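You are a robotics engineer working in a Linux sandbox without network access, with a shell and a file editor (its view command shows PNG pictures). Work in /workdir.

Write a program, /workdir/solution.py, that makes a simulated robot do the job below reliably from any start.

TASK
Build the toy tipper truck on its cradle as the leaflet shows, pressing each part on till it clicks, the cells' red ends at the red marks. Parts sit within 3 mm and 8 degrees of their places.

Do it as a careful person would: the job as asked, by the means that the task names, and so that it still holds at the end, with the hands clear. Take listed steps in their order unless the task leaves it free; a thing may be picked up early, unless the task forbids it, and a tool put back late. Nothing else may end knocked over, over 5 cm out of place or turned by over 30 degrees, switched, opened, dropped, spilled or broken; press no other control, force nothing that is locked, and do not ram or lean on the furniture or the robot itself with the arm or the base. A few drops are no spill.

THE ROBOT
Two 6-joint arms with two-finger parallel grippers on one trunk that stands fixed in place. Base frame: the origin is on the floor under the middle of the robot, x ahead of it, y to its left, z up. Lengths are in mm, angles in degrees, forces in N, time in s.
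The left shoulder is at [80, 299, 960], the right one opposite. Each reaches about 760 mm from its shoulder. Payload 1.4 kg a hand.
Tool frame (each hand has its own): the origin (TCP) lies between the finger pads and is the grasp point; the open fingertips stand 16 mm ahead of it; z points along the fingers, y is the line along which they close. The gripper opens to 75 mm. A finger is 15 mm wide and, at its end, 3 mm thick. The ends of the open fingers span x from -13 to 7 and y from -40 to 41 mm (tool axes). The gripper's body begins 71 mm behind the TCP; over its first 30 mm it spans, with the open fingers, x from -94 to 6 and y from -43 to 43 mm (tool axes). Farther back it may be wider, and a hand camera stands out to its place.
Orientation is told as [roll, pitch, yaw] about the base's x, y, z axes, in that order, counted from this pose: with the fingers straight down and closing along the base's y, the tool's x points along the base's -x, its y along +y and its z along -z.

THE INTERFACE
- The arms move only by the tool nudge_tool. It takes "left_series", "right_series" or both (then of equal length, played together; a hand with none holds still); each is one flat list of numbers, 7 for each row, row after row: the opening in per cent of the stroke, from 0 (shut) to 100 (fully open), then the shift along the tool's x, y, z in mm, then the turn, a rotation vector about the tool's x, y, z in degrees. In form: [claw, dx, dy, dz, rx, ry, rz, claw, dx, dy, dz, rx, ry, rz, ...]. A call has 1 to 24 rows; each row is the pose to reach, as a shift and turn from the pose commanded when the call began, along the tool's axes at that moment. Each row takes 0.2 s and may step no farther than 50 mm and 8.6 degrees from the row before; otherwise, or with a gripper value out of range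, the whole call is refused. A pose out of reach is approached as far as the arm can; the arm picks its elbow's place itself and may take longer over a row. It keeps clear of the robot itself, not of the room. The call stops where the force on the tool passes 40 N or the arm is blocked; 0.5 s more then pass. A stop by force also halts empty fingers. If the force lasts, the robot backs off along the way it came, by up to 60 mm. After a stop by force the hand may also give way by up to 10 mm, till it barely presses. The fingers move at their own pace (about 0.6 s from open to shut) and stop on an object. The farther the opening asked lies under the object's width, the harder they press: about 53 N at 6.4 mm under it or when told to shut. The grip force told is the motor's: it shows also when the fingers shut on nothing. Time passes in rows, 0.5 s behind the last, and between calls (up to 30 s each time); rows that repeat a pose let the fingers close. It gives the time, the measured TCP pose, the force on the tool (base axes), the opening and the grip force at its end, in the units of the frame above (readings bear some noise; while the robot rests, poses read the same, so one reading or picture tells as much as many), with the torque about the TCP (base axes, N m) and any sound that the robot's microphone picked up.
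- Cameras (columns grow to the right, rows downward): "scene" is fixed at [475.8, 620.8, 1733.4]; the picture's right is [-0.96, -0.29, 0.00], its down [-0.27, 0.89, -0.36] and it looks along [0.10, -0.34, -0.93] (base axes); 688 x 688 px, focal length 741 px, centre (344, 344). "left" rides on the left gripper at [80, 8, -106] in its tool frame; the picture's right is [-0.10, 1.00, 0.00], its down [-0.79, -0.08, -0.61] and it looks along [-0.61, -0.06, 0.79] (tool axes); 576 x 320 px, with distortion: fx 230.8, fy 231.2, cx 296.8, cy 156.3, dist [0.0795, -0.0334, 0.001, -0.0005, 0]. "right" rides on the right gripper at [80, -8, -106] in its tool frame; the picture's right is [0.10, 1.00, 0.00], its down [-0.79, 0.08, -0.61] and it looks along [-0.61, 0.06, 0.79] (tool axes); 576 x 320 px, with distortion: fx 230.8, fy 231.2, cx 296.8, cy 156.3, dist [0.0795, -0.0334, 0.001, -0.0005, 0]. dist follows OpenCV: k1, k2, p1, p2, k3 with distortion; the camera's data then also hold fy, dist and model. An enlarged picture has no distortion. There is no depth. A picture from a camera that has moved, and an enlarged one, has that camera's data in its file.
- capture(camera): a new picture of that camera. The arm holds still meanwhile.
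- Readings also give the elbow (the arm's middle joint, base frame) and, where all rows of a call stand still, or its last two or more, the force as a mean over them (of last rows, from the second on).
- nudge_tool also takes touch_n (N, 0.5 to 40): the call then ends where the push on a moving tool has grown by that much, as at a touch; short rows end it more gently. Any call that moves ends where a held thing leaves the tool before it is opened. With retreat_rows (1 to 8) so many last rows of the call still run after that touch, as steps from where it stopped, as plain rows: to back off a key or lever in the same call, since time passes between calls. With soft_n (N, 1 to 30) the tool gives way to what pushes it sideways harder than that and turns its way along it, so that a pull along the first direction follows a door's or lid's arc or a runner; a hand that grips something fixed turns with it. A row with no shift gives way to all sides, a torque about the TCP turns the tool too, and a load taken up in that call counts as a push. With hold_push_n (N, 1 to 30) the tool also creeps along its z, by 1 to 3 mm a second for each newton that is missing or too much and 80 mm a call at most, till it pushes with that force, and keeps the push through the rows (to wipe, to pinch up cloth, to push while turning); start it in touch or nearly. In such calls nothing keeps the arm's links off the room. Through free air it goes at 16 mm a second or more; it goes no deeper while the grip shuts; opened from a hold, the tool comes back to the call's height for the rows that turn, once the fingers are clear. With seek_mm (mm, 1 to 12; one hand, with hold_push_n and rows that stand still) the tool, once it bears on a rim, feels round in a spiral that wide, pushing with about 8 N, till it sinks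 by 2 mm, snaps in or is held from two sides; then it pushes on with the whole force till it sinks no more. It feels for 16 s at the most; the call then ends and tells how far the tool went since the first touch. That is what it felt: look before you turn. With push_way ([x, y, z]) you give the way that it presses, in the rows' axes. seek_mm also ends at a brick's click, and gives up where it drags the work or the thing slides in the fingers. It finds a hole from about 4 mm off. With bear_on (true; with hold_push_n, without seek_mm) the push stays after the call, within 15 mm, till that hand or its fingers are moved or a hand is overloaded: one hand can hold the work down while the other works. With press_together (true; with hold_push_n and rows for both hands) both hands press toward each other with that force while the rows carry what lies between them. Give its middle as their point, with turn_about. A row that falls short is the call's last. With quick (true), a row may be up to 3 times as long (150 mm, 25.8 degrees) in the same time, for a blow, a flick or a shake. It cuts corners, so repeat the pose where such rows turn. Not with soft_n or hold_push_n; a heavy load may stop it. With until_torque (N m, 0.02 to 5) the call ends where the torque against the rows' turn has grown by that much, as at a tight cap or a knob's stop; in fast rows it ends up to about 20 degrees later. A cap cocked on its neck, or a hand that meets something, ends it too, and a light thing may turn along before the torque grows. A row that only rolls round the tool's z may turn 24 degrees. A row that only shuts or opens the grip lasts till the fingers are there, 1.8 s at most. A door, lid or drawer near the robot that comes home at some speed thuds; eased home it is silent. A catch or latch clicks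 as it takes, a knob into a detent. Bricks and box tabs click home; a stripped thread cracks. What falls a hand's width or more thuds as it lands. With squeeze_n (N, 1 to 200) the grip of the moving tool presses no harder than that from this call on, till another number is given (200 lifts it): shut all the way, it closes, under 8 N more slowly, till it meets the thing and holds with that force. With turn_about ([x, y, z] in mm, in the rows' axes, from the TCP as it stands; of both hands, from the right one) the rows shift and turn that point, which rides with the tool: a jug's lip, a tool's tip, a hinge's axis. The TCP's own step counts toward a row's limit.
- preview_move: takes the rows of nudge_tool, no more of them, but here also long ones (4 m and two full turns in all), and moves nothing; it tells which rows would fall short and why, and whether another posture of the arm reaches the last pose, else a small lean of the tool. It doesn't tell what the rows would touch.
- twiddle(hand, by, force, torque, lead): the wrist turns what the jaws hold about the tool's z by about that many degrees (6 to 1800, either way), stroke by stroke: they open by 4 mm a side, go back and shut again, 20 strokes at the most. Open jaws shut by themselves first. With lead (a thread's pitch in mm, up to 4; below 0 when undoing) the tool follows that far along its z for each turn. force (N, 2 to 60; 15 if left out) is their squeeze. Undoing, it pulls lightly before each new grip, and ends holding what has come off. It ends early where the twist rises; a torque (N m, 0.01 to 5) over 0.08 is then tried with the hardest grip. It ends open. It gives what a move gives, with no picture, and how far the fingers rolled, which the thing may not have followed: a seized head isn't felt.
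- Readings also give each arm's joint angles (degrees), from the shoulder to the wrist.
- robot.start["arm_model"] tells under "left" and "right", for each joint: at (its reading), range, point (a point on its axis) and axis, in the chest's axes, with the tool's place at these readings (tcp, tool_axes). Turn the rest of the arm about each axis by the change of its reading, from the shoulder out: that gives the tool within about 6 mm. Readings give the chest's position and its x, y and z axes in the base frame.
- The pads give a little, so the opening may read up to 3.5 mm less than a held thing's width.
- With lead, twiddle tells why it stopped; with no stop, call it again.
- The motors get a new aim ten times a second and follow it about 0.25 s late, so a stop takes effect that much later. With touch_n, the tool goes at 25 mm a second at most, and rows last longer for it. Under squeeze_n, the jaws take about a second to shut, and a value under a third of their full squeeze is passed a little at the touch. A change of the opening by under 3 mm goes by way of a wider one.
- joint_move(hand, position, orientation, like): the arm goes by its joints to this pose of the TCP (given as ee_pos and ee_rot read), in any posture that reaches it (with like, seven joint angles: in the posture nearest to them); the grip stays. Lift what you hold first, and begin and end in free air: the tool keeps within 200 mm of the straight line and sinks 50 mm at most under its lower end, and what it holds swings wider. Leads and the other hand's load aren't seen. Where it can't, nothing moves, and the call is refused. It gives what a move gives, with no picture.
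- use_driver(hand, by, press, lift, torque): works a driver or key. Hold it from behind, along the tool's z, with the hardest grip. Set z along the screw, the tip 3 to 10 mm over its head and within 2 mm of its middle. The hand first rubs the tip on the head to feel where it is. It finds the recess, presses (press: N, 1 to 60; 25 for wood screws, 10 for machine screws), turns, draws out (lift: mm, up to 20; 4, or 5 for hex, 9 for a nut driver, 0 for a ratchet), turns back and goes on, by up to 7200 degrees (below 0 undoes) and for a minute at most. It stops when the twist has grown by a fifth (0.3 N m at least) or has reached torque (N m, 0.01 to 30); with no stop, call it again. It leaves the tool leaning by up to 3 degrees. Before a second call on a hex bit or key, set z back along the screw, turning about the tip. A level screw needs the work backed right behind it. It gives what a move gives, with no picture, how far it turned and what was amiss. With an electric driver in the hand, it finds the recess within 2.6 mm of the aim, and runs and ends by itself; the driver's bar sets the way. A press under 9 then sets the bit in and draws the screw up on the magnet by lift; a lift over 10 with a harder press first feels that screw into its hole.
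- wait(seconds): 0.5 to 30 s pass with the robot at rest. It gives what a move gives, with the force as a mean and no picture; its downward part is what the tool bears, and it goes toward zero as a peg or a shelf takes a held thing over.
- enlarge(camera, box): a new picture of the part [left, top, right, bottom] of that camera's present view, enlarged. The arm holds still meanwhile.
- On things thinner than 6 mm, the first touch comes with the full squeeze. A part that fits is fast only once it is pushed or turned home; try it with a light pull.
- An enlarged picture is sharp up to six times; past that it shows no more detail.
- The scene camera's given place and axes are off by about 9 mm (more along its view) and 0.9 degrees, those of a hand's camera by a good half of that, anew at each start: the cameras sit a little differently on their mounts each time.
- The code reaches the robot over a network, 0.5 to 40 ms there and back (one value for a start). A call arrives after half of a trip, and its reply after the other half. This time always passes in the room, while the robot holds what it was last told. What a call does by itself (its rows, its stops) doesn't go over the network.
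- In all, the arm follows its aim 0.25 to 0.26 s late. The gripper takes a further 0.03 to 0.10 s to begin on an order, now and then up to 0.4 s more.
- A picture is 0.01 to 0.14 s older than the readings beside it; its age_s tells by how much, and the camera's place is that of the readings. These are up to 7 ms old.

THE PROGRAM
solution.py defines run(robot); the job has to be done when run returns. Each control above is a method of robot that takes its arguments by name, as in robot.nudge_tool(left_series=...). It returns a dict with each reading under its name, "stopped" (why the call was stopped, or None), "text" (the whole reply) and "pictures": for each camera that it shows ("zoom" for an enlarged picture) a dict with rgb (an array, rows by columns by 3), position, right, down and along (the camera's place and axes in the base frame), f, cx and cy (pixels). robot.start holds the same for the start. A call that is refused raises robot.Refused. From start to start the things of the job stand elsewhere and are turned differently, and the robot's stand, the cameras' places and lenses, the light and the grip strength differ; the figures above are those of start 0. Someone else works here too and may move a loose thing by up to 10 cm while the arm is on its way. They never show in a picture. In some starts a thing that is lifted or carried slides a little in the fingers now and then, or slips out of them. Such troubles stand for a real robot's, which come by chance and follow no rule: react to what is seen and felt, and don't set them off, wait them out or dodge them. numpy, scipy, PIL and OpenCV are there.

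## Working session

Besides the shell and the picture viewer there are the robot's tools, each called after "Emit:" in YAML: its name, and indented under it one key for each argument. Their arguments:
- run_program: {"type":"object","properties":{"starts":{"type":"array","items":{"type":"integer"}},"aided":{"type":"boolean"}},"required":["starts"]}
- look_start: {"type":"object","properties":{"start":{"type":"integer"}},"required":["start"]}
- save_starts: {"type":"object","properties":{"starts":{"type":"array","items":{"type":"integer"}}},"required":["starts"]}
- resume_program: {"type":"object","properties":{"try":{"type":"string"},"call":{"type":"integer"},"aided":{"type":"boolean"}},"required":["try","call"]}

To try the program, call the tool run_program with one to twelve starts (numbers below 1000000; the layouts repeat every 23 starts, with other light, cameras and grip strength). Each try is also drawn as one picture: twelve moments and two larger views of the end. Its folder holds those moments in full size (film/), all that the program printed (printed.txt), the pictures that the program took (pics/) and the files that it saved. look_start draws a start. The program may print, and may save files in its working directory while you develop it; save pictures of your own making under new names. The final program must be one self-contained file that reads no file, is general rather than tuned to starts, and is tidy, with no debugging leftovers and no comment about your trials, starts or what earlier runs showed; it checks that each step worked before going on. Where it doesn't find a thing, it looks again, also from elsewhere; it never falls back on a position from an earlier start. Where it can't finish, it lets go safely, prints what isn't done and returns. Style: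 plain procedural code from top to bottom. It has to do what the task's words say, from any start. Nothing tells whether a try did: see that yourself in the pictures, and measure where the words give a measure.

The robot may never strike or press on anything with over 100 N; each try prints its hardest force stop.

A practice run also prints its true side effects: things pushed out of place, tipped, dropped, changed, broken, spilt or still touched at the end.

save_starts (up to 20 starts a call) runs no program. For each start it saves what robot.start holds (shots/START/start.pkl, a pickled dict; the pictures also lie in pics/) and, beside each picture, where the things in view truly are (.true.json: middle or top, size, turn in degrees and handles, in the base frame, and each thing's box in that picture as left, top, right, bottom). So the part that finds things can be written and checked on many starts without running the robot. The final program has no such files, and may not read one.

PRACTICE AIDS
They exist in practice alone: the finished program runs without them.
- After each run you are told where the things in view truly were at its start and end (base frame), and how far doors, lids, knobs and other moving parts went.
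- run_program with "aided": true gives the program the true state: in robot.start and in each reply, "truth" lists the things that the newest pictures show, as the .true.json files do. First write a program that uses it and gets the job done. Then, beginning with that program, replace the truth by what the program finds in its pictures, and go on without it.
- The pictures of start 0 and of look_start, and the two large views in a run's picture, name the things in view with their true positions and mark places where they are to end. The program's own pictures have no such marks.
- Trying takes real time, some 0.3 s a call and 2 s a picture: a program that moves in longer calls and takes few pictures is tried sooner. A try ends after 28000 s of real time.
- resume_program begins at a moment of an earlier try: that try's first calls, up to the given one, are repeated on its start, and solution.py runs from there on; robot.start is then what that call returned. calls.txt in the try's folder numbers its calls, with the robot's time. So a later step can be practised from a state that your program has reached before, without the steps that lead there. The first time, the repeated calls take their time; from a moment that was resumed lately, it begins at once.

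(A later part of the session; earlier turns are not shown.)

```bash
cd /workdir; cat src/0_head.py src/4_arm.py src/5_look.py
```

```text
"""Builds the toy tipper truck on its cradle, with the arm that is nearer to it.

Lengths are in mm and angles in degrees. Places are told in the cradle's frame: the origin lies on the
table under the cradle's middle, x points to the truck's front, y to the leaflet and z up.
"""
import re
from contextlib import suppress
from itertools import product
from types import SimpleNamespace

import cv2
import numpy as np
from scipy.spatial import ConvexHull, cKDTree
from scipy.spatial.transform import Rotation

# ---------------------------------------------------------------- poses (4 x 4 matrices)


def shift(x=0.0, y=0.0, z=0.0):
    pose = np.eye(4)
    pose[:3, 3] = x, y, z
    return pose


def turn(x=0.0, y=0.0, z=0.0):
    pose = np.eye(4)
    pose[:3, :3] = Rotation.from_euler("xyz", [x, y, z], degrees=True).as_matrix()
    return pose


def from_axes(origin, *axes):
    pose = shift(*origin)
    pose[:3, :3] = Rotation.from_matrix(np.transpose(axes)).as_matrix()
    return pose


def from_six(six):
    """Pose from a shift and a rotation vector."""
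    pose = shift(*six[:3])
    pose[:3, :3] = cv2.Rodrigues(np.radians(np.array(six[3:], float)))[0]
    return pose


def to_six(pose):
    return np.concatenate([pose[..., :3, 3], Rotation.from_matrix(pose[..., :3, :3]).as_rotvec(degrees=True)], -1)


def inv(pose):
    return np.linalg.inv(pose)


def apply(pose, points):
    places = pose[:3, 3] if pose.ndim == 2 else pose[:, None, :3, 3]
    return np.asarray(points, float) @ np.swapaxes(pose[..., :3, :3], -1, -2) + places


def gap(goal, pose):
    """The shift and the turn that take a pose to a goal, along the axes that both are told in."""
    return np.concatenate([(goal - pose)[..., :3, 3], to_six(goal @ inv(pose))[..., 3:]], -1)


def heading(pose):
    return np.degrees(np.arctan2(pose[1, 0], pose[0, 0]))


def wrap(angle, period=360):
    return (angle + period / 2) % period - period / 2


def length(vector):
    return np.linalg.norm(vector, axis=-1)


# ---------------------------------------------------------------- the arm

JOINTS = [0, 1, 3, 4, 5, 6]
STIFFNESS = np.array([80, 80, 80, 10, 10, 10])  # N m for each radian
SLIDING = np.array([0.2, 0.95, 0.7, 0.55, 0.33, 0.3])  # how far friction holds a moving joint behind its command
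STICKING = np.array([0.3, 1.2, 1.25, 0.9, 0.5, 0.45])  # and a resting one
STROKE = 75
BENT = 32  # with the elbow straighter than this, the arm moves coarsely and its readings mislead
DOWN = np.array([0.0, 0, -1])


class Trouble(Exception):
    """A step went otherwise than it should."""


def make_arm(start, side):
    model = start["arm_model"][side]
    chest = np.subtract(start[side + "_ee_pos"], model["tcp"])
    points, axes = np.array(model["point"])[JOINTS] + chest, np.array(model["axis"])[JOINTS]
    axes /= length(axes)[:, None]
    twists = np.zeros((6, 4, 4))
    twists[:, :3, :3], twists[:, :3, 3] = np.cross(np.eye(3), axes[:, None]), np.cross(points, axes)
    return SimpleNamespace(points=points, axes=axes, twists=twists, at=np.array(model["at"])[JOINTS],
                           limits=np.array(model["range"])[JOINTS].T,
                           tool=from_axes(model["tcp"] + chest, *model["tool_axes"]))


def use_arm(job, side):
    """Work with this arm from now on. How its camera sits on the hand is taken from the start's readings."""
    job.side, job.arm = side, make_arm(job.robot.start, side)
    take_readings(job, job.robot.start)
    job.eye = inv(forward(job.arm, job.joints)[0]) @ make_view(job.robot.start["pictures"][side]).pose
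    job.command = job.joints


def shoulder(job):
    return apply(job.base, job.arm.points[0])


def bearing(job, place):
    """The direction from the shoulder to a place."""
    x, y, _ = place - shoulder(job)
    return np.degrees(np.arctan2(y, x))


def forward(arm, joints):
    """Tool poses in the base frame for joint angles, and how the tool shifts and turns with each joint."""
    angles = np.radians(joints - arm.at)[..., None, None]
    links = np.eye(4) + np.sin(angles) * arm.twists + (1 - np.cos(angles)) * (arm.twists @ arm.twists)
    for k in range(1, 6):
        links[..., k, :, :] = links[..., k - 1, :, :] @ links[..., k, :, :]
    poses = links[..., 5, :, :] @ arm.tool
    axes, points = ((links[..., :3, :3] @ v[..., None])[..., 0] for v in (arm.axes, arm.points))
    levers = poses[..., None, :3, 3] - points - links[..., :3, 3]
    return poses, np.swapaxes(np.concatenate([np.radians(np.cross(axes, levers)), axes], -1), -1, -2)


def solve(arm, goals, joints):
    """Joint angles for tool poses in the base frame, and how far they keep from the joints' ends."""
    weights = np.array([1, 1, 1, 3, 3, 3])
    joints = np.broadcast_to(joints, goals.shape[:-2] + (6,))
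    for _ in range(22):
        poses, rates = forward(arm, joints)
        miss, rates = gap(goals, poses) * weights, rates * weights[:, None]
        if length(miss).max() < 0.01:
            break
        across = np.swapaxes(rates, -1, -2)
        step = np.linalg.solve(across @ rates + 0.02 * np.eye(6), across @ miss[..., None])[..., 0]
        joints = joints + step * np.minimum(1, 30 / abs(step).max(-1, keepdims=True).clip(1e-9))
        joints[..., 2], joints[..., 5] = joints[..., 2].clip(18), wrap(joints[..., 5])
    room = np.minimum(joints - arm.limits[0] - [0, 0, 20, 0, 8, 0], arm.limits[1] - [0, 0, 0, 0, 8, 0] - joints)
    return joints, np.where(length(miss) < 0.1, room.min(-1), -99)


def tool_pose(job, joints=None, errors=None):
    """Where the tool truly is. errors: of the six joint readings, of the base's pose and of the tool's."""
    errors = job.errors if errors is None else errors
    read = forward(job.arm, (job.joints if joints is None else joints) + errors[:6])[0]
    return from_six(errors[6:12]) @ job.base @ read @ from_six(errors[12:])


def reach(job, goals, near=None):
    """The joint readings at which the tool truly has these poses, and the room left in the joints."""
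    goals = inv(from_six(job.errors[6:12]) @ job.base) @ goals @ inv(from_six(job.errors[12:]))
    if near is None:
        near = np.tile([0.0, 40, 70, 40, 90, 0], goals.shape[:-2] + (1,))
        outward = goals[..., :3, 3] - 150 * goals[..., :3, 2] - job.arm.points[0]
        near[..., 0] = job.arm.axes[0, 2] * np.degrees(np.arctan2(outward[..., 1], outward[..., 0]))
    joints, room = solve(job.arm, goals, near)
    return joints - job.errors[:6], room


def straightest(job):
    """The least reading of the elbow at which the arm still moves finely."""
    return BENT - min(job.errors[2], 0)


def joints_for(job, goal, near=None):
    joints, room = reach(job, goal, near)
    if room < -3.5:
        raise Trouble("the hand can't reach there")
    return joints


def take_readings(job, reply):
    told = {key[len(job.side) + 1:]: value for key, value in reply.items() if key.startswith(job.side + "_")}
    read = shift(*told["ee_pos"]) @ turn(*told["ee_rot"]) @ turn(y=180)
    joints = np.array(told["joint angles"])[JOINTS]
    job.joints = solve(job.arm, read, joints)[0] if abs(joints[2] - 14) > 8 else joints
    job.width, job.reply = told["width"], reply


def send(job, commands, touching=False, **options):
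    """Play joint commands as rows, with more rows put in where the steps are long."""
    rows = []
    for last, command in zip([job.command] + list(commands), commands):
        step = to_six(inv(forward(job.arm, last)[0]) @ forward(job.arm, command)[0])
        count = int(max(length(step[:3]) / 35, length(step[3:]) / 6.5, abs(command - last).max() / 6)) + 1
        rows += list(np.linspace(last, command, count + 1)[1:].clip(job.arm.limits[0] + 1, job.arm.limits[1] - 1))
    for first in range(0, len(rows), 20):
        part = np.array(rows[first:first + 20])
        steps = to_six(inv(forward(job.arm, job.command)[0]) @ forward(job.arm, part)[0])
        series = np.c_[np.full(len(part), np.clip(100 * job.opening / STROKE, 0, 100)), steps]
        take_readings(job, job.robot.nudge_tool(**{job.side + "_series": series.ravel().tolist()}, **options))
        job.command = part[-1]
        check_reply(job, touching)


def listen(job, reply):
    """Keep track of whether the part in work has clicked home, and of whether it or an earlier one came off."""
    for sound in re.findall(r"\b(snap|pop)\b", reply["text"]):
        job.popped = job.popped or (sound == "pop" and not job.clicked)
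        job.clicked = sound == "snap"


def check_reply(job, touching=False):
    """A lost part is trouble, and so is a stop, unless the hand was meant to touch something."""
    listen(job, job.reply)
    if job.reply["stopped"]:
        job.command = job.joints
    if job.held and ("left the tool" in str(job.reply["stopped"]) or job.width < job.held_width / 3):
        thing, job.held = job.held, None
        thing.pose, thing.lost = tool_pose(job) @ job.in_hand, True
        raise Trouble(f"the {thing.name} left the fingers")
    if job.reply["stopped"] and not touching:
        raise Trouble(job.reply["stopped"])


def jump(job, joints):
    """Go to joint angles through free air. Afterwards the commanded pose is known exactly."""
    pose = forward(job.arm, joints)[0] @ turn(y=180)
    angles = Rotation.from_matrix(pose[:3, :3]).as_euler("xyz", degrees=True)
    try:
        take_readings(job, job.robot.joint_move(hand=job.side, position=pose[:3, 3].tolist(),
                                                orientation=angles.tolist(), like=np.insert(joints, 2, 0).tolist()))
    except job.robot.Refused:
        return send(job, [joints])
    job.command = joints
    check_reply(job)


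def leads(job, path):
    """How far the commands must run ahead of a path for the joints to follow it in spite of friction."""
    lead, result = (job.command - job.joints).clip(-STICKING, STICKING), []
    turned = job.joints
    for joints in path:
        moving = abs(joints - turned) > 0.04
        lead = np.where(moving, np.sign(joints - turned) * SLIDING, lead)
        turned = np.where(moving, joints, turned)
        result.append(lead)
    return np.array(result)


def follow(job, path, **options):
    send(job, path + leads(job, path), **options)


def line(job, start, goal, near, step):
    """Joint angles along the straight way from one tool pose to another, as far as it lies within easy reach."""
    way = to_six(inv(start) @ goal)
    count = int(max(length(way[:3]), 4 * length(way[3:])) / step) + 1
    joints, room = reach(job, np.array([start @ from_six(way * (k + 1) / count) for k in range(count)]), near)
    if room[-1] < -3.5:
        raise Trouble("the hand can't reach there")
    return joints[(room >= -3.5) & (joints[:, 2] >= min(joints[-1, 2] - 2, straightest(job)))]


def glide(job, goal):
    follow(job, line(job, tool_pose(job), goal, job.joints, 10))


def settle(job, goal, way, across, along, lead=None):
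    """Come to a pose along a way, anew and with a corrected lead till it is met that well across and along it.
    Joints that would stick take a run-up first. Gives the lead of the commands over the joints."""
    path = line(job, shift(*-way * (26 if way[2] == -1 else 12)) @ goal, goal, job.joints, 7)
    motion = path[-1] - path[0]
    sense = np.where(abs(motion) > 0.1, np.sign(motion), 1)
    run_up = path[0] - sense * (2.4 * STICKING - abs(motion)).clip(0)
    lead = 0.8 * SLIDING * sense if lead is None else lead
    for gain, leeway in ((0.6, 1), (0.4, 1.2), (0.3, 1.4), (0.3, 1.8), (0.3, 2.2), (0, 1)):
        send(job, np.vstack([path[0], run_up, run_up, path[0], path]) + lead)
        miss = gap(goal, tool_pose(job))[:3]
        if length(np.cross(miss, way)) < across * leeway and abs(miss @ way) < along * leeway:
            break
        lead = lead + gain * (path[-1] - job.joints).clip(-STICKING, STICKING)
    return lead


def jaws(job, opening, **options):
    job.opening = opening
    send(job, [job.command], **options)


def push_lead(job, joints, force):
    """How far the commands must run ahead of the soft joints for the tool to push with a force."""
    rates = np.degrees(forward(job.arm, joints)[1][:3]) / 1000
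    return np.degrees(rates.T @ job.base[:3, :3].T @ force / STIFFNESS)


# ---------------------------------------------------------------- looking

BODY = box(-94, 8, -65, 65, -120, -60)


def joined(things):
    return shape([apply(thing.pose, solid) for thing in things for solid in KINDS[thing.name].form.solids])


def middle_of(thing):
    return apply(thing.pose, KINDS[thing.name].middle)


def truck(job):
    return [thing for thing in job.things if thing.fitted]


def hand_shape(width):
    return shape(finger_solids(width) + carriage_solids(width) + [BODY])


def look(job, points, camera=None):
    """An enlarged picture (by the hand's camera, unless another is named) that takes in these points."""
    camera = camera or job.side
    lens, tool = job.robot.start["pictures"][camera], tool_pose(job)
    pose, least = (job.scene, 0.2) if camera == "scene" else (tool @ job.eye, 0.3)
    size = np.array(lens["rgb"].shape[1::-1])
    local = apply(inv(pose), points)
    pixels = ([lens["cx"], lens["cy"]] + 1.03 * lens["f"] * local[:, :2] / local[:, 2:].clip(20)).clip(0, size)
    half = size * np.clip(((np.ptp(pixels, axis=0) + 30) / size).max(), least, 1) / 2
    middle = ((pixels.min(0) + pixels.max(0)) / 2).clip(half, size - half)
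    frame = np.r_[middle - half, middle + half].round().astype(int).tolist()
    reply = job.robot.enlarge(camera=camera, box=frame)
    listen(job, reply)
    view = make_view(reply["pictures"]["zoom"], job.balance[camera])
    view.pose = pose
    if job.held:
        job.held.pose = tool @ job.in_hand
    view.hand = (hand_shape(job.width), tool)
    return block(job, view, [])


def block(job, view, leave_out):
    """The view with the hand and all things but these as what may hide something."""
    view.blockers = [view.hand] + [(KINDS[thing.name].form, thing.pose) for thing in others(job, *leave_out)]
    return view


def others(job, *things):
    return [thing for thing in job.things if not thing.lost and all(thing is not t for t in things)]


def calibrate_eye(job):
    """Find how the camera sits on the hand from how the fingers show in it."""
    sights = []
    for opening in (STROKE, 45, 22):
        jaws(job, opening)
        view = look(job, apply(tool_pose(job), box(-10, 10, -opening / 2 - 8, opening / 2 + 8, -25, 22)))
        view.pose, view.blockers = job.eye, []
        sights.append((shape(finger_solids(job.width)), view))
    result = fit(sights, np.eye(4), (7, 5, 7, 0.4, 0.4, 0.4))
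    if result.share > 0.3:
        job.eye = inv(result.pose) @ job.eye
    return result.share > 0.3


def first_doubt(job):
    """The covariance of the arm's errors before any look. Those of the joints turn the hand by some degrees,
    but leave the fingertips nearly in place."""
    spread = np.diag([1.2, 2.2, 2.2, 2.8, 2, 3, 15, 15, 18, 0.3, 0.3, 1.2, 2, 2, 2, 0.5, 0.5, 0.5])
    spread[6:9, :6] = -job.base[:3, :3] @ forward(job.arm, job.joints)[1][:3] @ spread[:6, :6]
    return spread @ spread.T


def locate_hand(job, view):
    """Correct the arm's errors by how the cradle and the truck show in a view (a Kalman step).
    Where they don't show well within the expected spread, a wider one is tried."""
    tool = tool_pose(job)
    job.doubt += np.diag(np.r_[np.full(6, 0.1), np.zeros(12)] ** 2)
    rates = np.transpose([gap(tool, tool_pose(job, errors=job.errors + 0.01 * e)) / 0.01 for e in np.eye(18)])
    spread = np.linalg.cholesky(rates @ job.doubt @ rates.T)
    sights, pivot = [(joined(truck(job)), block(job, view, truck(job)))], shift(*tool[:3, 3])
    result, scale = fit(sights, np.eye(4), spread, pivot), 1
    if result.share < 0.42:
        wider = fit(sights, np.eye(4), 3 * spread, pivot)
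        result, scale = (wider, 3) if wider.share > max(result.share + 0.08, 0.3) else (result, 1)
    if result.share < 0.22:
        return False
    gain = job.doubt @ rates.T @ inv(spread).T
    job.errors = job.errors + scale * gain @ result.state
    job.doubt -= gain @ (np.eye(6) - scale ** 2 * inv(result.information)) @ gain.T
    view.pose, view.hand = tool_pose(job) @ job.eye, (view.hand[0], tool_pose(job))
    if job.held:
        job.held.pose[:] = tool_pose(job) @ job.in_hand
    return True


def corners(things, margin=0):
    """The corners of boxes round things."""
    return np.vstack([apply(t.pose, box(*np.c_[KINDS[t.name].low - margin, KINDS[t.name].high + margin].ravel()))
                      for t in things])


def place_truck(job, pose):
    """Take the chassis to have this pose, with the fitted parts in their seats."""
    for part in truck(job)[1:]:
        part.pose, part.lost = pose if part.name == "chassis" else seat_pose(part.seat), False


def locate_truck(job, view):
    """Correct the arm's errors, and follow the truck through the play that it has in the cradle."""
    if not locate_hand(job, view):
        raise Trouble("the truck doesn't show as it should")
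    parts = truck(job)[1:]
    if parts:
        result = fit([(joined(parts), block(job, view, parts))], np.eye(4), (0.5, 0.5, 0, 0, 0, 0.3), parts[0].pose)
        if result.share < 0.18 and result.count > 200:
            raise Trouble("the truck isn't in its place")
        place_truck(job, result.pose @ parts[0].pose)


def locate(job, view, thing, spread, pivot=None, pose=None):
    view = block(job, without_seams(view) if thing.name == "bed" else view, [thing])
    return fit([(KINDS[thing.name].form, view)], thing.pose if pose is None else pose, spread, pivot)


def locate_held(job, view):
    """Find how the held thing lies between the fingers, unless the truck hides it. It may have slid or turned."""
    if len(visible_edges(KINDS[job.held.name].form, job.held.pose, block(job, view, [job.held]))[0]) < 35:
        return
    pads = tool_pose(job) @ shift(z=8)
    askew = 10 if job.held.name == "beacon" else 1.5
    kept, slid = (locate(job, view, job.held, spread, pads)
                  for spread in ((0.6, 0.4, 0.6, 0.5, 0.8, 0.5), (4, 0.8, 4, askew, 9, askew)))
    result = slid if slid.share > kept.share + 0.08 else kept
    if result.share < 0.22:
        result = locate(job, view, job.held, (8, 1, 8, askew, 20, askew), pads)
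    if result.share < 0.22:
        raise Trouble(f"the {job.held.name} doesn't show in the fingers")
    job.held.pose[:] = result.pose
    job.in_hand = inv(tool_pose(job)) @ result.pose


def right_way_round(view, pose):
    """A wheel's pose, turned round if need be: its hole is darker than the face round it, its hub is lighter.
    One that hangs level at the height of the rods sits on a rod, with its hole inward."""
    if abs(pose[2, 3] - 50) < 8 and abs(pose[2, 1]) < 0.3:
        return pose if pose[1, 1] * pose[1, 3] < 0 else pose @ turn(z=180)
    eye = apply(inv(pose), view.pose[:3, 3])
    side, edge_on = np.sign(eye[1]), abs(eye[1]) < 0.25 * length(eye)
    if edge_on or not len(in_sight(view, apply(pose, [(0, 8 * side, 0)]), view.blockers)):
        return pose
    rings = (round_bar(1, (0, 0), *((8 * side, r) for r in radii)) for radii in ((0, 0.6, 1.2), (5, 7, 9, 10.5)))
    middle, face = (np.percentile(view.rgb[cells_of(view, project(view, apply(pose, ring)))][:, :2].mean(1), 15)
                    for ring in rings)
    return pose if (middle < 0.95 * face) == (side > 0) else pose @ turn(z=180)
```

```bash
cd /workdir; cat src/6_plan.py; cat /tmp/u4.py; cat /tmp/u6.py; cat /tmp/ws.py
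```

```text
# ---------------------------------------------------------------- keeping clear

TIP, ROOT = finger_solids(0)[:2]
FINGER_SKIN = np.vstack([skin([TIP, np.maximum(ROOT, [6, -99, -99])], 3), skin([ROOT], 7),
                         skin(carriage_solids(0)[:1], 14)])
BODY_SKIN = skin([BODY, box(-80, -10, -35, 35, -200, -120)], 16)
CAMERA_SKIN = skin([box(-13, 13, -13, 13, -27, 0)], 7)
TABLE = np.array([(0, 0, 1, 0)])
LEAFLET = np.array([(0, -0.866, 0.5, 54), (1, 0, 0, -225)])  # it leans behind one plane and ends at the other


def hand_skin(job, width):
    finger = FINGER_SKIN + [0, width / 2, 0]
    return np.vstack([finger, finger * [1, -1, 1], BODY_SKIN, apply(job.eye, CAMERA_SKIN)])


def clearance(tools, points, things, most=20, fixed=(TABLE, LEAFLET)):
    """For each tool pose, how far points that ride on the tool keep from table, leaflet and things."""
    least = np.full(len(tools), float(most))
    for planes in fixed:
        local = planes @ tools
        least = np.minimum(least, ((local[..., :3] @ points.T).min(2) + local[..., 3]).max(1))
    for thing in things:
        form = KINDS[thing.name].form
        middle = (form.corners.min(0) + form.corners.max(0)) / 2
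        radius = length(form.corners - middle).max() + most
        poses = inv(thing.pose) @ tools
        centres = apply(inv(poses), [middle])[:, 0]
        squares = (centres ** 2).sum(1)[:, None] - 2 * centres @ points.T + (points ** 2).sum(1)
        pose, point = np.nonzero(squares < radius ** 2)
        local = np.einsum("nij,nj->ni", poses[pose, :3, :3], points[point]) + poses[pose, :3, 3]
        np.minimum.at(least, pose, distance(local, form, most))
    return least


def raised(job, joints, height):
    """Joint angles that have the tool higher, and leaning more if they must."""
    tool = tool_pose(job, joints)
    axis = np.cross(tool[:3, 3] - shoulder(job), [0, 0, 1])
    for lean in (0, 6, 12, 20, 30):
        goal = from_six(np.r_[tool[:3, 3] + [0, 0, height], lean * axis / length(axis)]) @ shift(*-tool[:3, 3]) @ tool
        higher, room = reach(job, goal, joints)
        if room > 1 and higher[2] > min(joints[2] - 2, straightest(job) + 6):
            return higher
    return joints - [0, height / 9, 0, 0, 0, 0]


def travel(job, goal):
    """Go to joint angles, by as low a way as keeps the hand and what it holds clear of everything."""
    points = hand_skin(job, job.width)
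    if job.held:
        points = np.vstack([points, apply(job.in_hand, KINDS[job.held.name].skin)])
    heights = (0, 30, 60, 100, 150)
    ups, downs = ([raised(job, joints, h) if h else joints for h in heights] for joints in (job.joints, goal))
    ways = []
    for up, down in sorted(np.ndindex(5, 5), key=sum):
        corners = [job.joints, ups[up], downs[down], goal]
        legs = [np.linspace(a, b, int(length((b - a) * [10, 9, 7, 4, 4, 2]) / 18) + 2)[1:]
                for a, b in zip(corners, corners[1:]) if abs(a - b).max() > 0.01]
        tools = tool_pose(job, np.vstack([job.joints] + legs))
        clear = clearance(tools, points, others(job, job.held))
        wanted = np.min([clear[k] - 3 + 0.2 * length((tools - tools[k])[:, :3, 3]) for k in (0, -1)], 0).clip(max=16)
        ways.append(((clear - wanted).min(), legs))
        if ways[-1][0] >= 0:
            break
    for leg in max(ways, key=lambda way: way[0])[1]:
        follow(job, np.vstack([leg[1:-1:2], leg[-1]]))
    jump(job, job.joints)


def approach(job, goal, offset):
    """Travel to a tool pose shifted by an offset, or by as much of it as the arm reaches."""
    travel(job, line(job, shift(*offset) @ goal, goal, None, 2)[0])


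def hover(job, anchor, azimuth, tilt):
    """Travel to a hand pose, or to one as much nearer to the shoulder and as much turned away from it
    as the joints need to keep well off their ends."""
    toward, aslant = shoulder(job) - anchor, wrap(bearing(job, anchor) - azimuth)
    goals = np.array([hand_pose(anchor + nearer * toward, azimuth + share * aslant, tilt)
                      for share in (0, 0.25, 0.5, 1) for nearer in np.arange(0, 0.2, 0.02)])
    travel(job, joints_for(job, goals[reach(job, goals)[1].clip(max=20).argmax()]))


def hand_pose(anchor, azimuth, tilt, roll=0):
    """The tool pose that has the fingertips' lower corner at the anchor. The fingers lean from straight down
    by tilt toward the azimuth, and that plane is rolled about the azimuth's line."""
    return shift(*anchor) @ turn(z=azimuth) @ turn(x=roll) @ turn(y=180 - tilt) @ shift(-6.5, 0, -16)


def grips(name, far=False):
    """Ways to hold a kind of thing: the tool's poses in its frame, the widths between the pads and demerits.
    With far, also those that reach farthest and serve only to fetch it nearer."""
    def ways(width, anchors, azimuths, tilts, best, twist=0, roll=0, demerit=0.0):
        return [(turn(z=azimuth) @ hand_pose((-back, side, height), twist, tilt, roll), width,
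                 demerit + abs(tilt - best) / 25 + (twist + roll) / 20 + k / 5)
                for k, (back, side, height) in enumerate(anchors) for azimuth in azimuths for tilt in tilts]

    if name == "chassis":
        found = (ways(54, [(50, 0, 8)], [180], range(10, 55, 4), 24)
                 + ways(54, [(10, 0, 6)], [0], range(0, 49, 4), 20, demerit=1))
    elif name == "axle":
        found = ways(30, [(6, 0, 8.5)], [0, 180], range(20, 53, 4), 28)
    elif name == "gearbox":
        found = (ways(26, [(-1, 0, 12.5), (3, 0, 12.5)], [180], range(0, 57, 4), 36)
                 + ways(26, [(6, 0, 12.5)], [0], range(0, 49, 4), 20))
    elif name == "cell":
        found = ways(14, [(5, 0, -3.5)], [0, 180], range(-12, 49, 4), 24)
    elif name == "cover":
        found = ways(54, [(6, 0, 9)], [0, 180], range(10, 59, 4), 30)
    elif name == "wheel":
        outer_edge = [(-5.5, 0, -5), (-5.5, 0, -4), (-5.5, 0, -3), (-7, 0, -3)]
        found = (ways(44, [(4, 0, -5), (0, 0, -5), (-3, 0, -5)], [90, -90], range(16, 53, 4), 30)
                 + ways(44, outer_edge, [-90], range(40, 61, 2), 40, demerit=0.6))
    elif name == "cab":
        found = (ways(52, [(4, 0, 30)], [180, 0], range(10, 67, 4), 34)
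                 + ways(52, [(16, 0, 30)], [180], range(50, 67, 2), 34))
    elif name == "bed":
        found = ways(58, [(0, 0, 14), (20, 0, 16), (40, 0, 22)], [180], range(10, 63, 4), 34)
        found += far * ways(3, [(39, 27.5, 33)], [180], range(40, 69, 2), 40, demerit=1)
        for twist in far * (0, 6, 12, 18, 24):
            found += ways(3, [(6, twist / 7 - 59.5, 33)], [90], range(40, 69, 2), 40, twist=twist, demerit=1)
    else:
        found = ways(16, [(3, 0, 4)], range(-45, 46, 15), range(12, 53, 4), 28)
        for roll, back, height in far * ((0, 3, 6), (0, 0, 7.5), (12, 0, 7.5), (18, 0, 7.5), (24, 0, 7.5), (29, 0, 8)):
            found += ways(16, [(back, 0, height)], [-0.8 * roll], np.arange(50, 59, 0.5), 28,
                          roll=roll, demerit=1 - back / 5)
    return [np.array(column) for column in zip(*found)]


def grips_all_round(name, pose):
    """Ways to hold a thing that lies anyhow, told as by grips: from all sides that have the fingers point down."""
    spins = range(-60, 91, 30) if on_end(name, pose) else [0]
    found = []
    for axis, width, place in HANDLES[name]:
        for spin, sense, depth in product(spins, (0, 180), (5, 1) if name in AXES else (5, 1, -3.5)):
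            handle = spun(name, spin) @ shift(*place) @ turn(z=sense + 90 * (axis == 0))
            ways = (handle @ turn(y=angle) @ shift(z=depth - 16) for angle in range(0, 360, 3))
            found += [(way, width, (5 - depth) / 6 + abs(spin) / 200) for way in ways
                      if -0.68 < -(pose @ way)[2, 0] < 0.82 and (pose @ way)[2, 2] < -0.56]
    return [np.array(column) for column in zip(*found)]


def squared(grip):
    """A grip as it is once the pads have turned flat faces square to themselves."""
    pad, across = apply(grip, [3, 0, 10]), grip[:3, 1]
    return shift(*pad) @ from_six(np.r_[0, 0, 0, np.degrees(np.cross(across, across.round()))]) @ shift(*-pad) @ grip


def rate(job, thing, tools, widths, spare, way=DOWN, force=0, lane=None):
    """A mark in mm for how well the hand can hold a thing at these tool poses, having come along a lane
    and at last along a way."""
    lane = way if lane is None else lane
    joints, room = reach(job, tools)
    for k in np.flatnonzero(room > 0) if force else ():
        pushing = joints[k] + push_lead(job, joints[k], force * way)
        room[k] = min(room[k], (pushing - job.arm.limits[0]).min(), (job.arm.limits[1] - pushing).min())
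    before, room_before = reach(job, shift(*-18 * way) @ tools, joints)
    bend, least_bend = (angles[:, 2] - straightest(job) for angles in (joints, np.minimum(joints, before)))
    marks = np.min([room, room_before + 3, 0.5 + least_bend / 10, 3 + least_bend / 2], 0).clip(max=8)
    if force:
        marks = np.minimum(marks, bend / 2 - 3 if way[2] else least_bend / 4 - 1.5)
    for width in set(widths):
        points = hand_skin(job, min(width + spare, STROKE))
        for back in (0 * way, 8 * way, 8 * way + 6 * lane):
            some = np.flatnonzero((widths == width) & (marks > -4))
            clear = clearance(shift(*-back) @ tools[some], points, others(job, thing), 8)
            marks[some] = np.minimum(marks[some], clear)
    return marks


def rate_swing(job, thing, poses):
    """A mark for grips that meet a flat face askew: the thing swings square as the fingers close."""
    swings = np.array([pose @ inv(squared(pose)) for pose in poses])
    angles = length(to_six(swings)[:, 3:])
    free = clearance(thing.pose @ swings, KINDS[thing.name].skin, others(job, thing), 20, []) - 14
    return np.where((angles > 1) & (thing.name not in AXES), np.minimum(free, 3 - angles / 16), 8)


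def merit(*marks):
    """One figure for several marks: the least counts most, and little is gained past 3 mm."""
    return np.minimum(np.min(np.broadcast_arrays(*marks), 0), 3) + 0.05 * sum(marks)


def seat_pose(seat, offset=np.eye(4)):
    """Where a part is to be; an offset is taken about its origin, along the axes of what it sits on."""
    return seat.on.pose @ shift(*seat.place) @ offset @ seat.turned


def release_pose(seat):
    """Where the hand takes a part before it lets go."""
    return seat_pose(seat, seat.entry[-1][0])


def rate_seats(job, thing, seats, poses, widths):
    """A mark for each seat and each grip."""
    return np.array([rate(job, thing, release_pose(seat) @ poses, widths, 1 if seat.tight else 3, seat.way, seat.most,
                          seat.lane) - seat.demerit for seat in seats])


def table_room(job, tools, widths):
    """How far the hand keeps from the table at tool poses."""
    return clearance(tools, hand_skin(job, min(widths.max() + 12, STROKE)), [], 8, [TABLE])


def resting_places(job, thing, lie):
    """Free places to set a thing down in a lie, and their demerits: spots on the table where parts lay,
    and the holders of its kind."""
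    known = [other for other in job.things if other.name in PARTS and other.home is not None]
    spots = [middle_of(new_thing(other.name, other.home))[:2] for other in known if not KINDS[other.name].rest]
    spots.sort(key=lambda spot: length(spot - shoulder(job)[:2]))
    places = [shift(*spot) @ turn(z=angle) @ lying(thing.name, lie)
              for spot, angle in product(spots[:4], range(0, 360, 12))]
    held = KINDS[thing.name].rest and lie == UPRIGHT
    holders = [other.home @ turn(z=angle) for other in known for angle in (0, 180) if held and other.name == thing.name]
    demerits = np.r_[np.full(len(places), 2.0 * bool(held)), np.zeros(len(holders))]
    places = np.array(places + holders)
    obstacles = [other for other in others(job, thing) if other.name != "holder" or not held]
    free = clearance(places, KINDS[thing.name].skin, obstacles, 12, [LEAFLET])
    return places[free >= free.max() - 3], demerits[free >= free.max() - 3]


def onward(job, thing, seats, lie):
    """The grips that take a thing on from a lie, as grips tells them, and marks for them where they lead:
    at a seat, or on the table in a better lie."""
    if lie == UPRIGHT:
        poses, widths, demerits = grips(thing.name)
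        return poses, widths, demerits, rate_seats(job, thing, seats, poses, widths).max(0)
    poses, widths, demerits = grips_all_round(thing.name, lying(thing.name, lie))
    marks = np.max([table_room(job, lying(thing.name, better) @ poses, widths)
                    for better in better_lies(thing.name, lie)], 0)
    return poses, widths, demerits, np.minimum(marks, table_room(job, lying(thing.name, lie) @ poses, widths))


def staging(job, thing, seats, lie, poses, widths):
    """For each of these grips, the merit and the pose of the best place to set the thing down in a lie,
    from where it can be taken on."""
    next_poses, next_widths, demerits, marks = onward(job, thing, seats, lie)
    places, drawbacks = resting_places(job, thing, lie)
    again = np.max([merit(rate(job, thing, places @ next_poses[k], next_widths[[k] * len(places)], 12), marks[k])
                    - demerits[k] for k in np.argsort(demerits - merit(marks))[:4]], 0) - drawbacks
    places, again = (values[np.argsort(-again)[:480 // len(poses)]] for values in (places, again))
    merits = np.array([again + merit(rate(job, thing, places @ pose, np.full(len(places), width), 12))
                       for pose, width in zip(poses, widths)])
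    return merits.max(1), places[merits.argmax(1)]


def out_of_reach(job, thing):
    """Whether it is the beacon, standing so far off that only the fingertips get to it."""
    far = length((thing.pose[:3, 3] - shoulder(job))[:2]) > 640
    return far and thing.name == "beacon" and lie_of(thing) == UPRIGHT


def choose_grip(job, thing, seats):
    """The best grip for a thing where it lies, and its width. Unless it serves at a seat, also the lie
    in which it is to set the thing down first."""
    lie, spare = lie_of(thing), 14 if thing.name == "cover" else 8  # a touch on its rim would tip the cover over
    here = np.array([-99])
    if lie == UPRIGHT:
        poses, widths, demerits, seated = onward(job, thing, seats, lie)
        here = rate(job, thing, thing.pose @ poses, widths, spare)
        direct = merit(here, seated) - demerits
        best = direct.argmax()
        good = thing.taken or direct[best] > (merit(8, seated) - demerits).max() - 2
        if good and here[best] > 0.5 and seated[best] > min(0.5, seated.max() - 1):
            return poses[best], widths[best], None
        poses, widths, demerits = grips(thing.name, far=True)
        here = np.minimum(rate(job, thing, thing.pose @ poses, widths, spare), rate_swing(job, thing, poses))
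        if out_of_reach(job, thing) and here.max() > -2:
            return poses[(merit(here) - demerits).argmax()], widths[0], lie
    if here.max() < 1.5:
        more = grips_all_round(thing.name, thing.pose)
        marks = rate(job, None, thing.pose @ more[0], more[1], spare)
        if lie != UPRIGHT or marks.max() > here.max() + 0.7:
            (poses, widths, demerits), here = more, marks
    for aim in better_lies(thing.name, lie) + [lie]:
        marks = np.minimum(here, table_room(job, lying(thing.name, aim) @ poses, widths))
        if marks.max() > (-5 if aim == lie else 1):
            some = np.flatnonzero(marks > min(marks.max() - 0.7, 3))
            some = some[np.argsort(demerits[some], kind="stable")][:48]
            some = some[::len(some) // 12 + 1]
            later = staging(job, thing, seats, aim, poses[some], widths[some])[0]
            best = some[(merit(here[some]) - 0.5 * demerits[some] + later).argmax()]
            if aim == lie or later.max() > 1.5:
                return poses[best], widths[best], aim
    raise Trouble(f"the hand can't get at the {thing.name}")


exec(open('/workdir/dev/pv.py').read())
for run in sys.argv[1:]:
    P=picmap(run);log=open(f'/workdir/runs/{run}/log.txt').read();ck=None;n=0
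    for l in log.split('\n'):
        m=re.match(r'== CK (\w+) call',l)
        if m and not m[1].startswith(('seek','stuck')): ck=m[1];n=0
        m=re.match(r' pose_askew\[(\d+)\] (\w+)',l)
        if not m: continue
        n+=1
        if not (ck.startswith(('bed','beacon','chassis','wheel4','cab')) or m[2]=='ASKEW') or n>3: continue
        job=load2(f'{run}/ck_{ck}.pkl');job.held=None
        view=getview(job,P[int(m[1])]);place_truck(job,shift(z=SEATED))
        parts=truck(job)[1:]
        sights=[(joined(parts), block(job, view, parts))]
        sight=np.r_[job.scene[:3,3]/length(job.scene[:3,3]),0,0,0]
        kept, moved = (fit(sights, np.eye(4), np.c_[np.diag(spread),8*sight], parts[0].pose) for spread in ((.5, 1, 0.3, 0.3, 0.2, 0.5), (4, 4, 3, 5, 1.5, 3)))
        far=length(np.cross(apply(moved.pose - np.eye(4), corners(parts[:1])),sight[:3])).max()
        print(run[9:],ck,m[2],f'kept {kept.share:.2f} {gap(kept.pose@parts[0].pose,parts[0].pose)} moved {moved.share:.2f} {gap(moved.pose@parts[0].pose,parts[0].pose)} gain {moved.share-kept.share:.2f} far {far:.1f}',flush=True)
exec(open('/workdir/dev/pv.py').read())
for r in sys.argv[1:]:
    job=load2(r)
    for t in job.things: t.guessed=[]
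    t=[t for t in job.things if t.name=='wheel' and not t.fitted];t=min(t,key=lambda t:t.pose[:2,3]@[1,.7])
    if t.pose[1,1]>0 and t.pose[1,3]>0: t.pose=t.pose@turn(z=180);t.home=t.pose.copy()
    seats=seats_for(job,t);t0=time.time()
    g,w,lie=choose_grip(job,t,seats);m=rate_seats(job,t,seats,g[None],np.array([w]))[:,0];s=seats[m.argmax()]
    tl=np.array([shift(*-min(d,8)*s.way-max(d-8,0)*s.lane)@release_pose(s)@g for d in (20,15,11,8,4,0)]);q,room=reach(job,tl)
    print(r[9:12],gdesc(g),lie,'marks',m,'elbow',(q[:,2]+min(job.errors[2],0)).round(),'clear',clearance(tl,hand_skin(job,43),truck(job),6),'here',rate(job,t,(t.pose@g)[None],np.array([w]),8),f'{time.time()-t0:.0f}s')
import glob,re,sys
for f in sorted(glob.glob('/workdir/runs/%s_start*/log.txt'%sys.argv[1])):
    out=[];cur='';on=False
    for l in open(f):
        if l.startswith('== CK') and 'seek' not in l and 'stuck' not in l:
            out.append(l.split()[2][:3]+':'+cur);cur=''
        elif l.startswith(' offer'): cur+='o'
        elif l.startswith(' poke'): cur+='p'
        elif l.startswith(' squeeze_on'): cur+='q'
        elif l.startswith(' set_down'): cur+='d'
        elif l.startswith('  SEEK'): cur+='S'
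        elif 'heard' in l and 'pop' in l: cur+='!'
        elif 'stopped' in l: cur+='#'
        elif not l.startswith((' ','==')): cur+='t'
    print(f.split('/')[-2],' '.join(out[1:]),cur)
```

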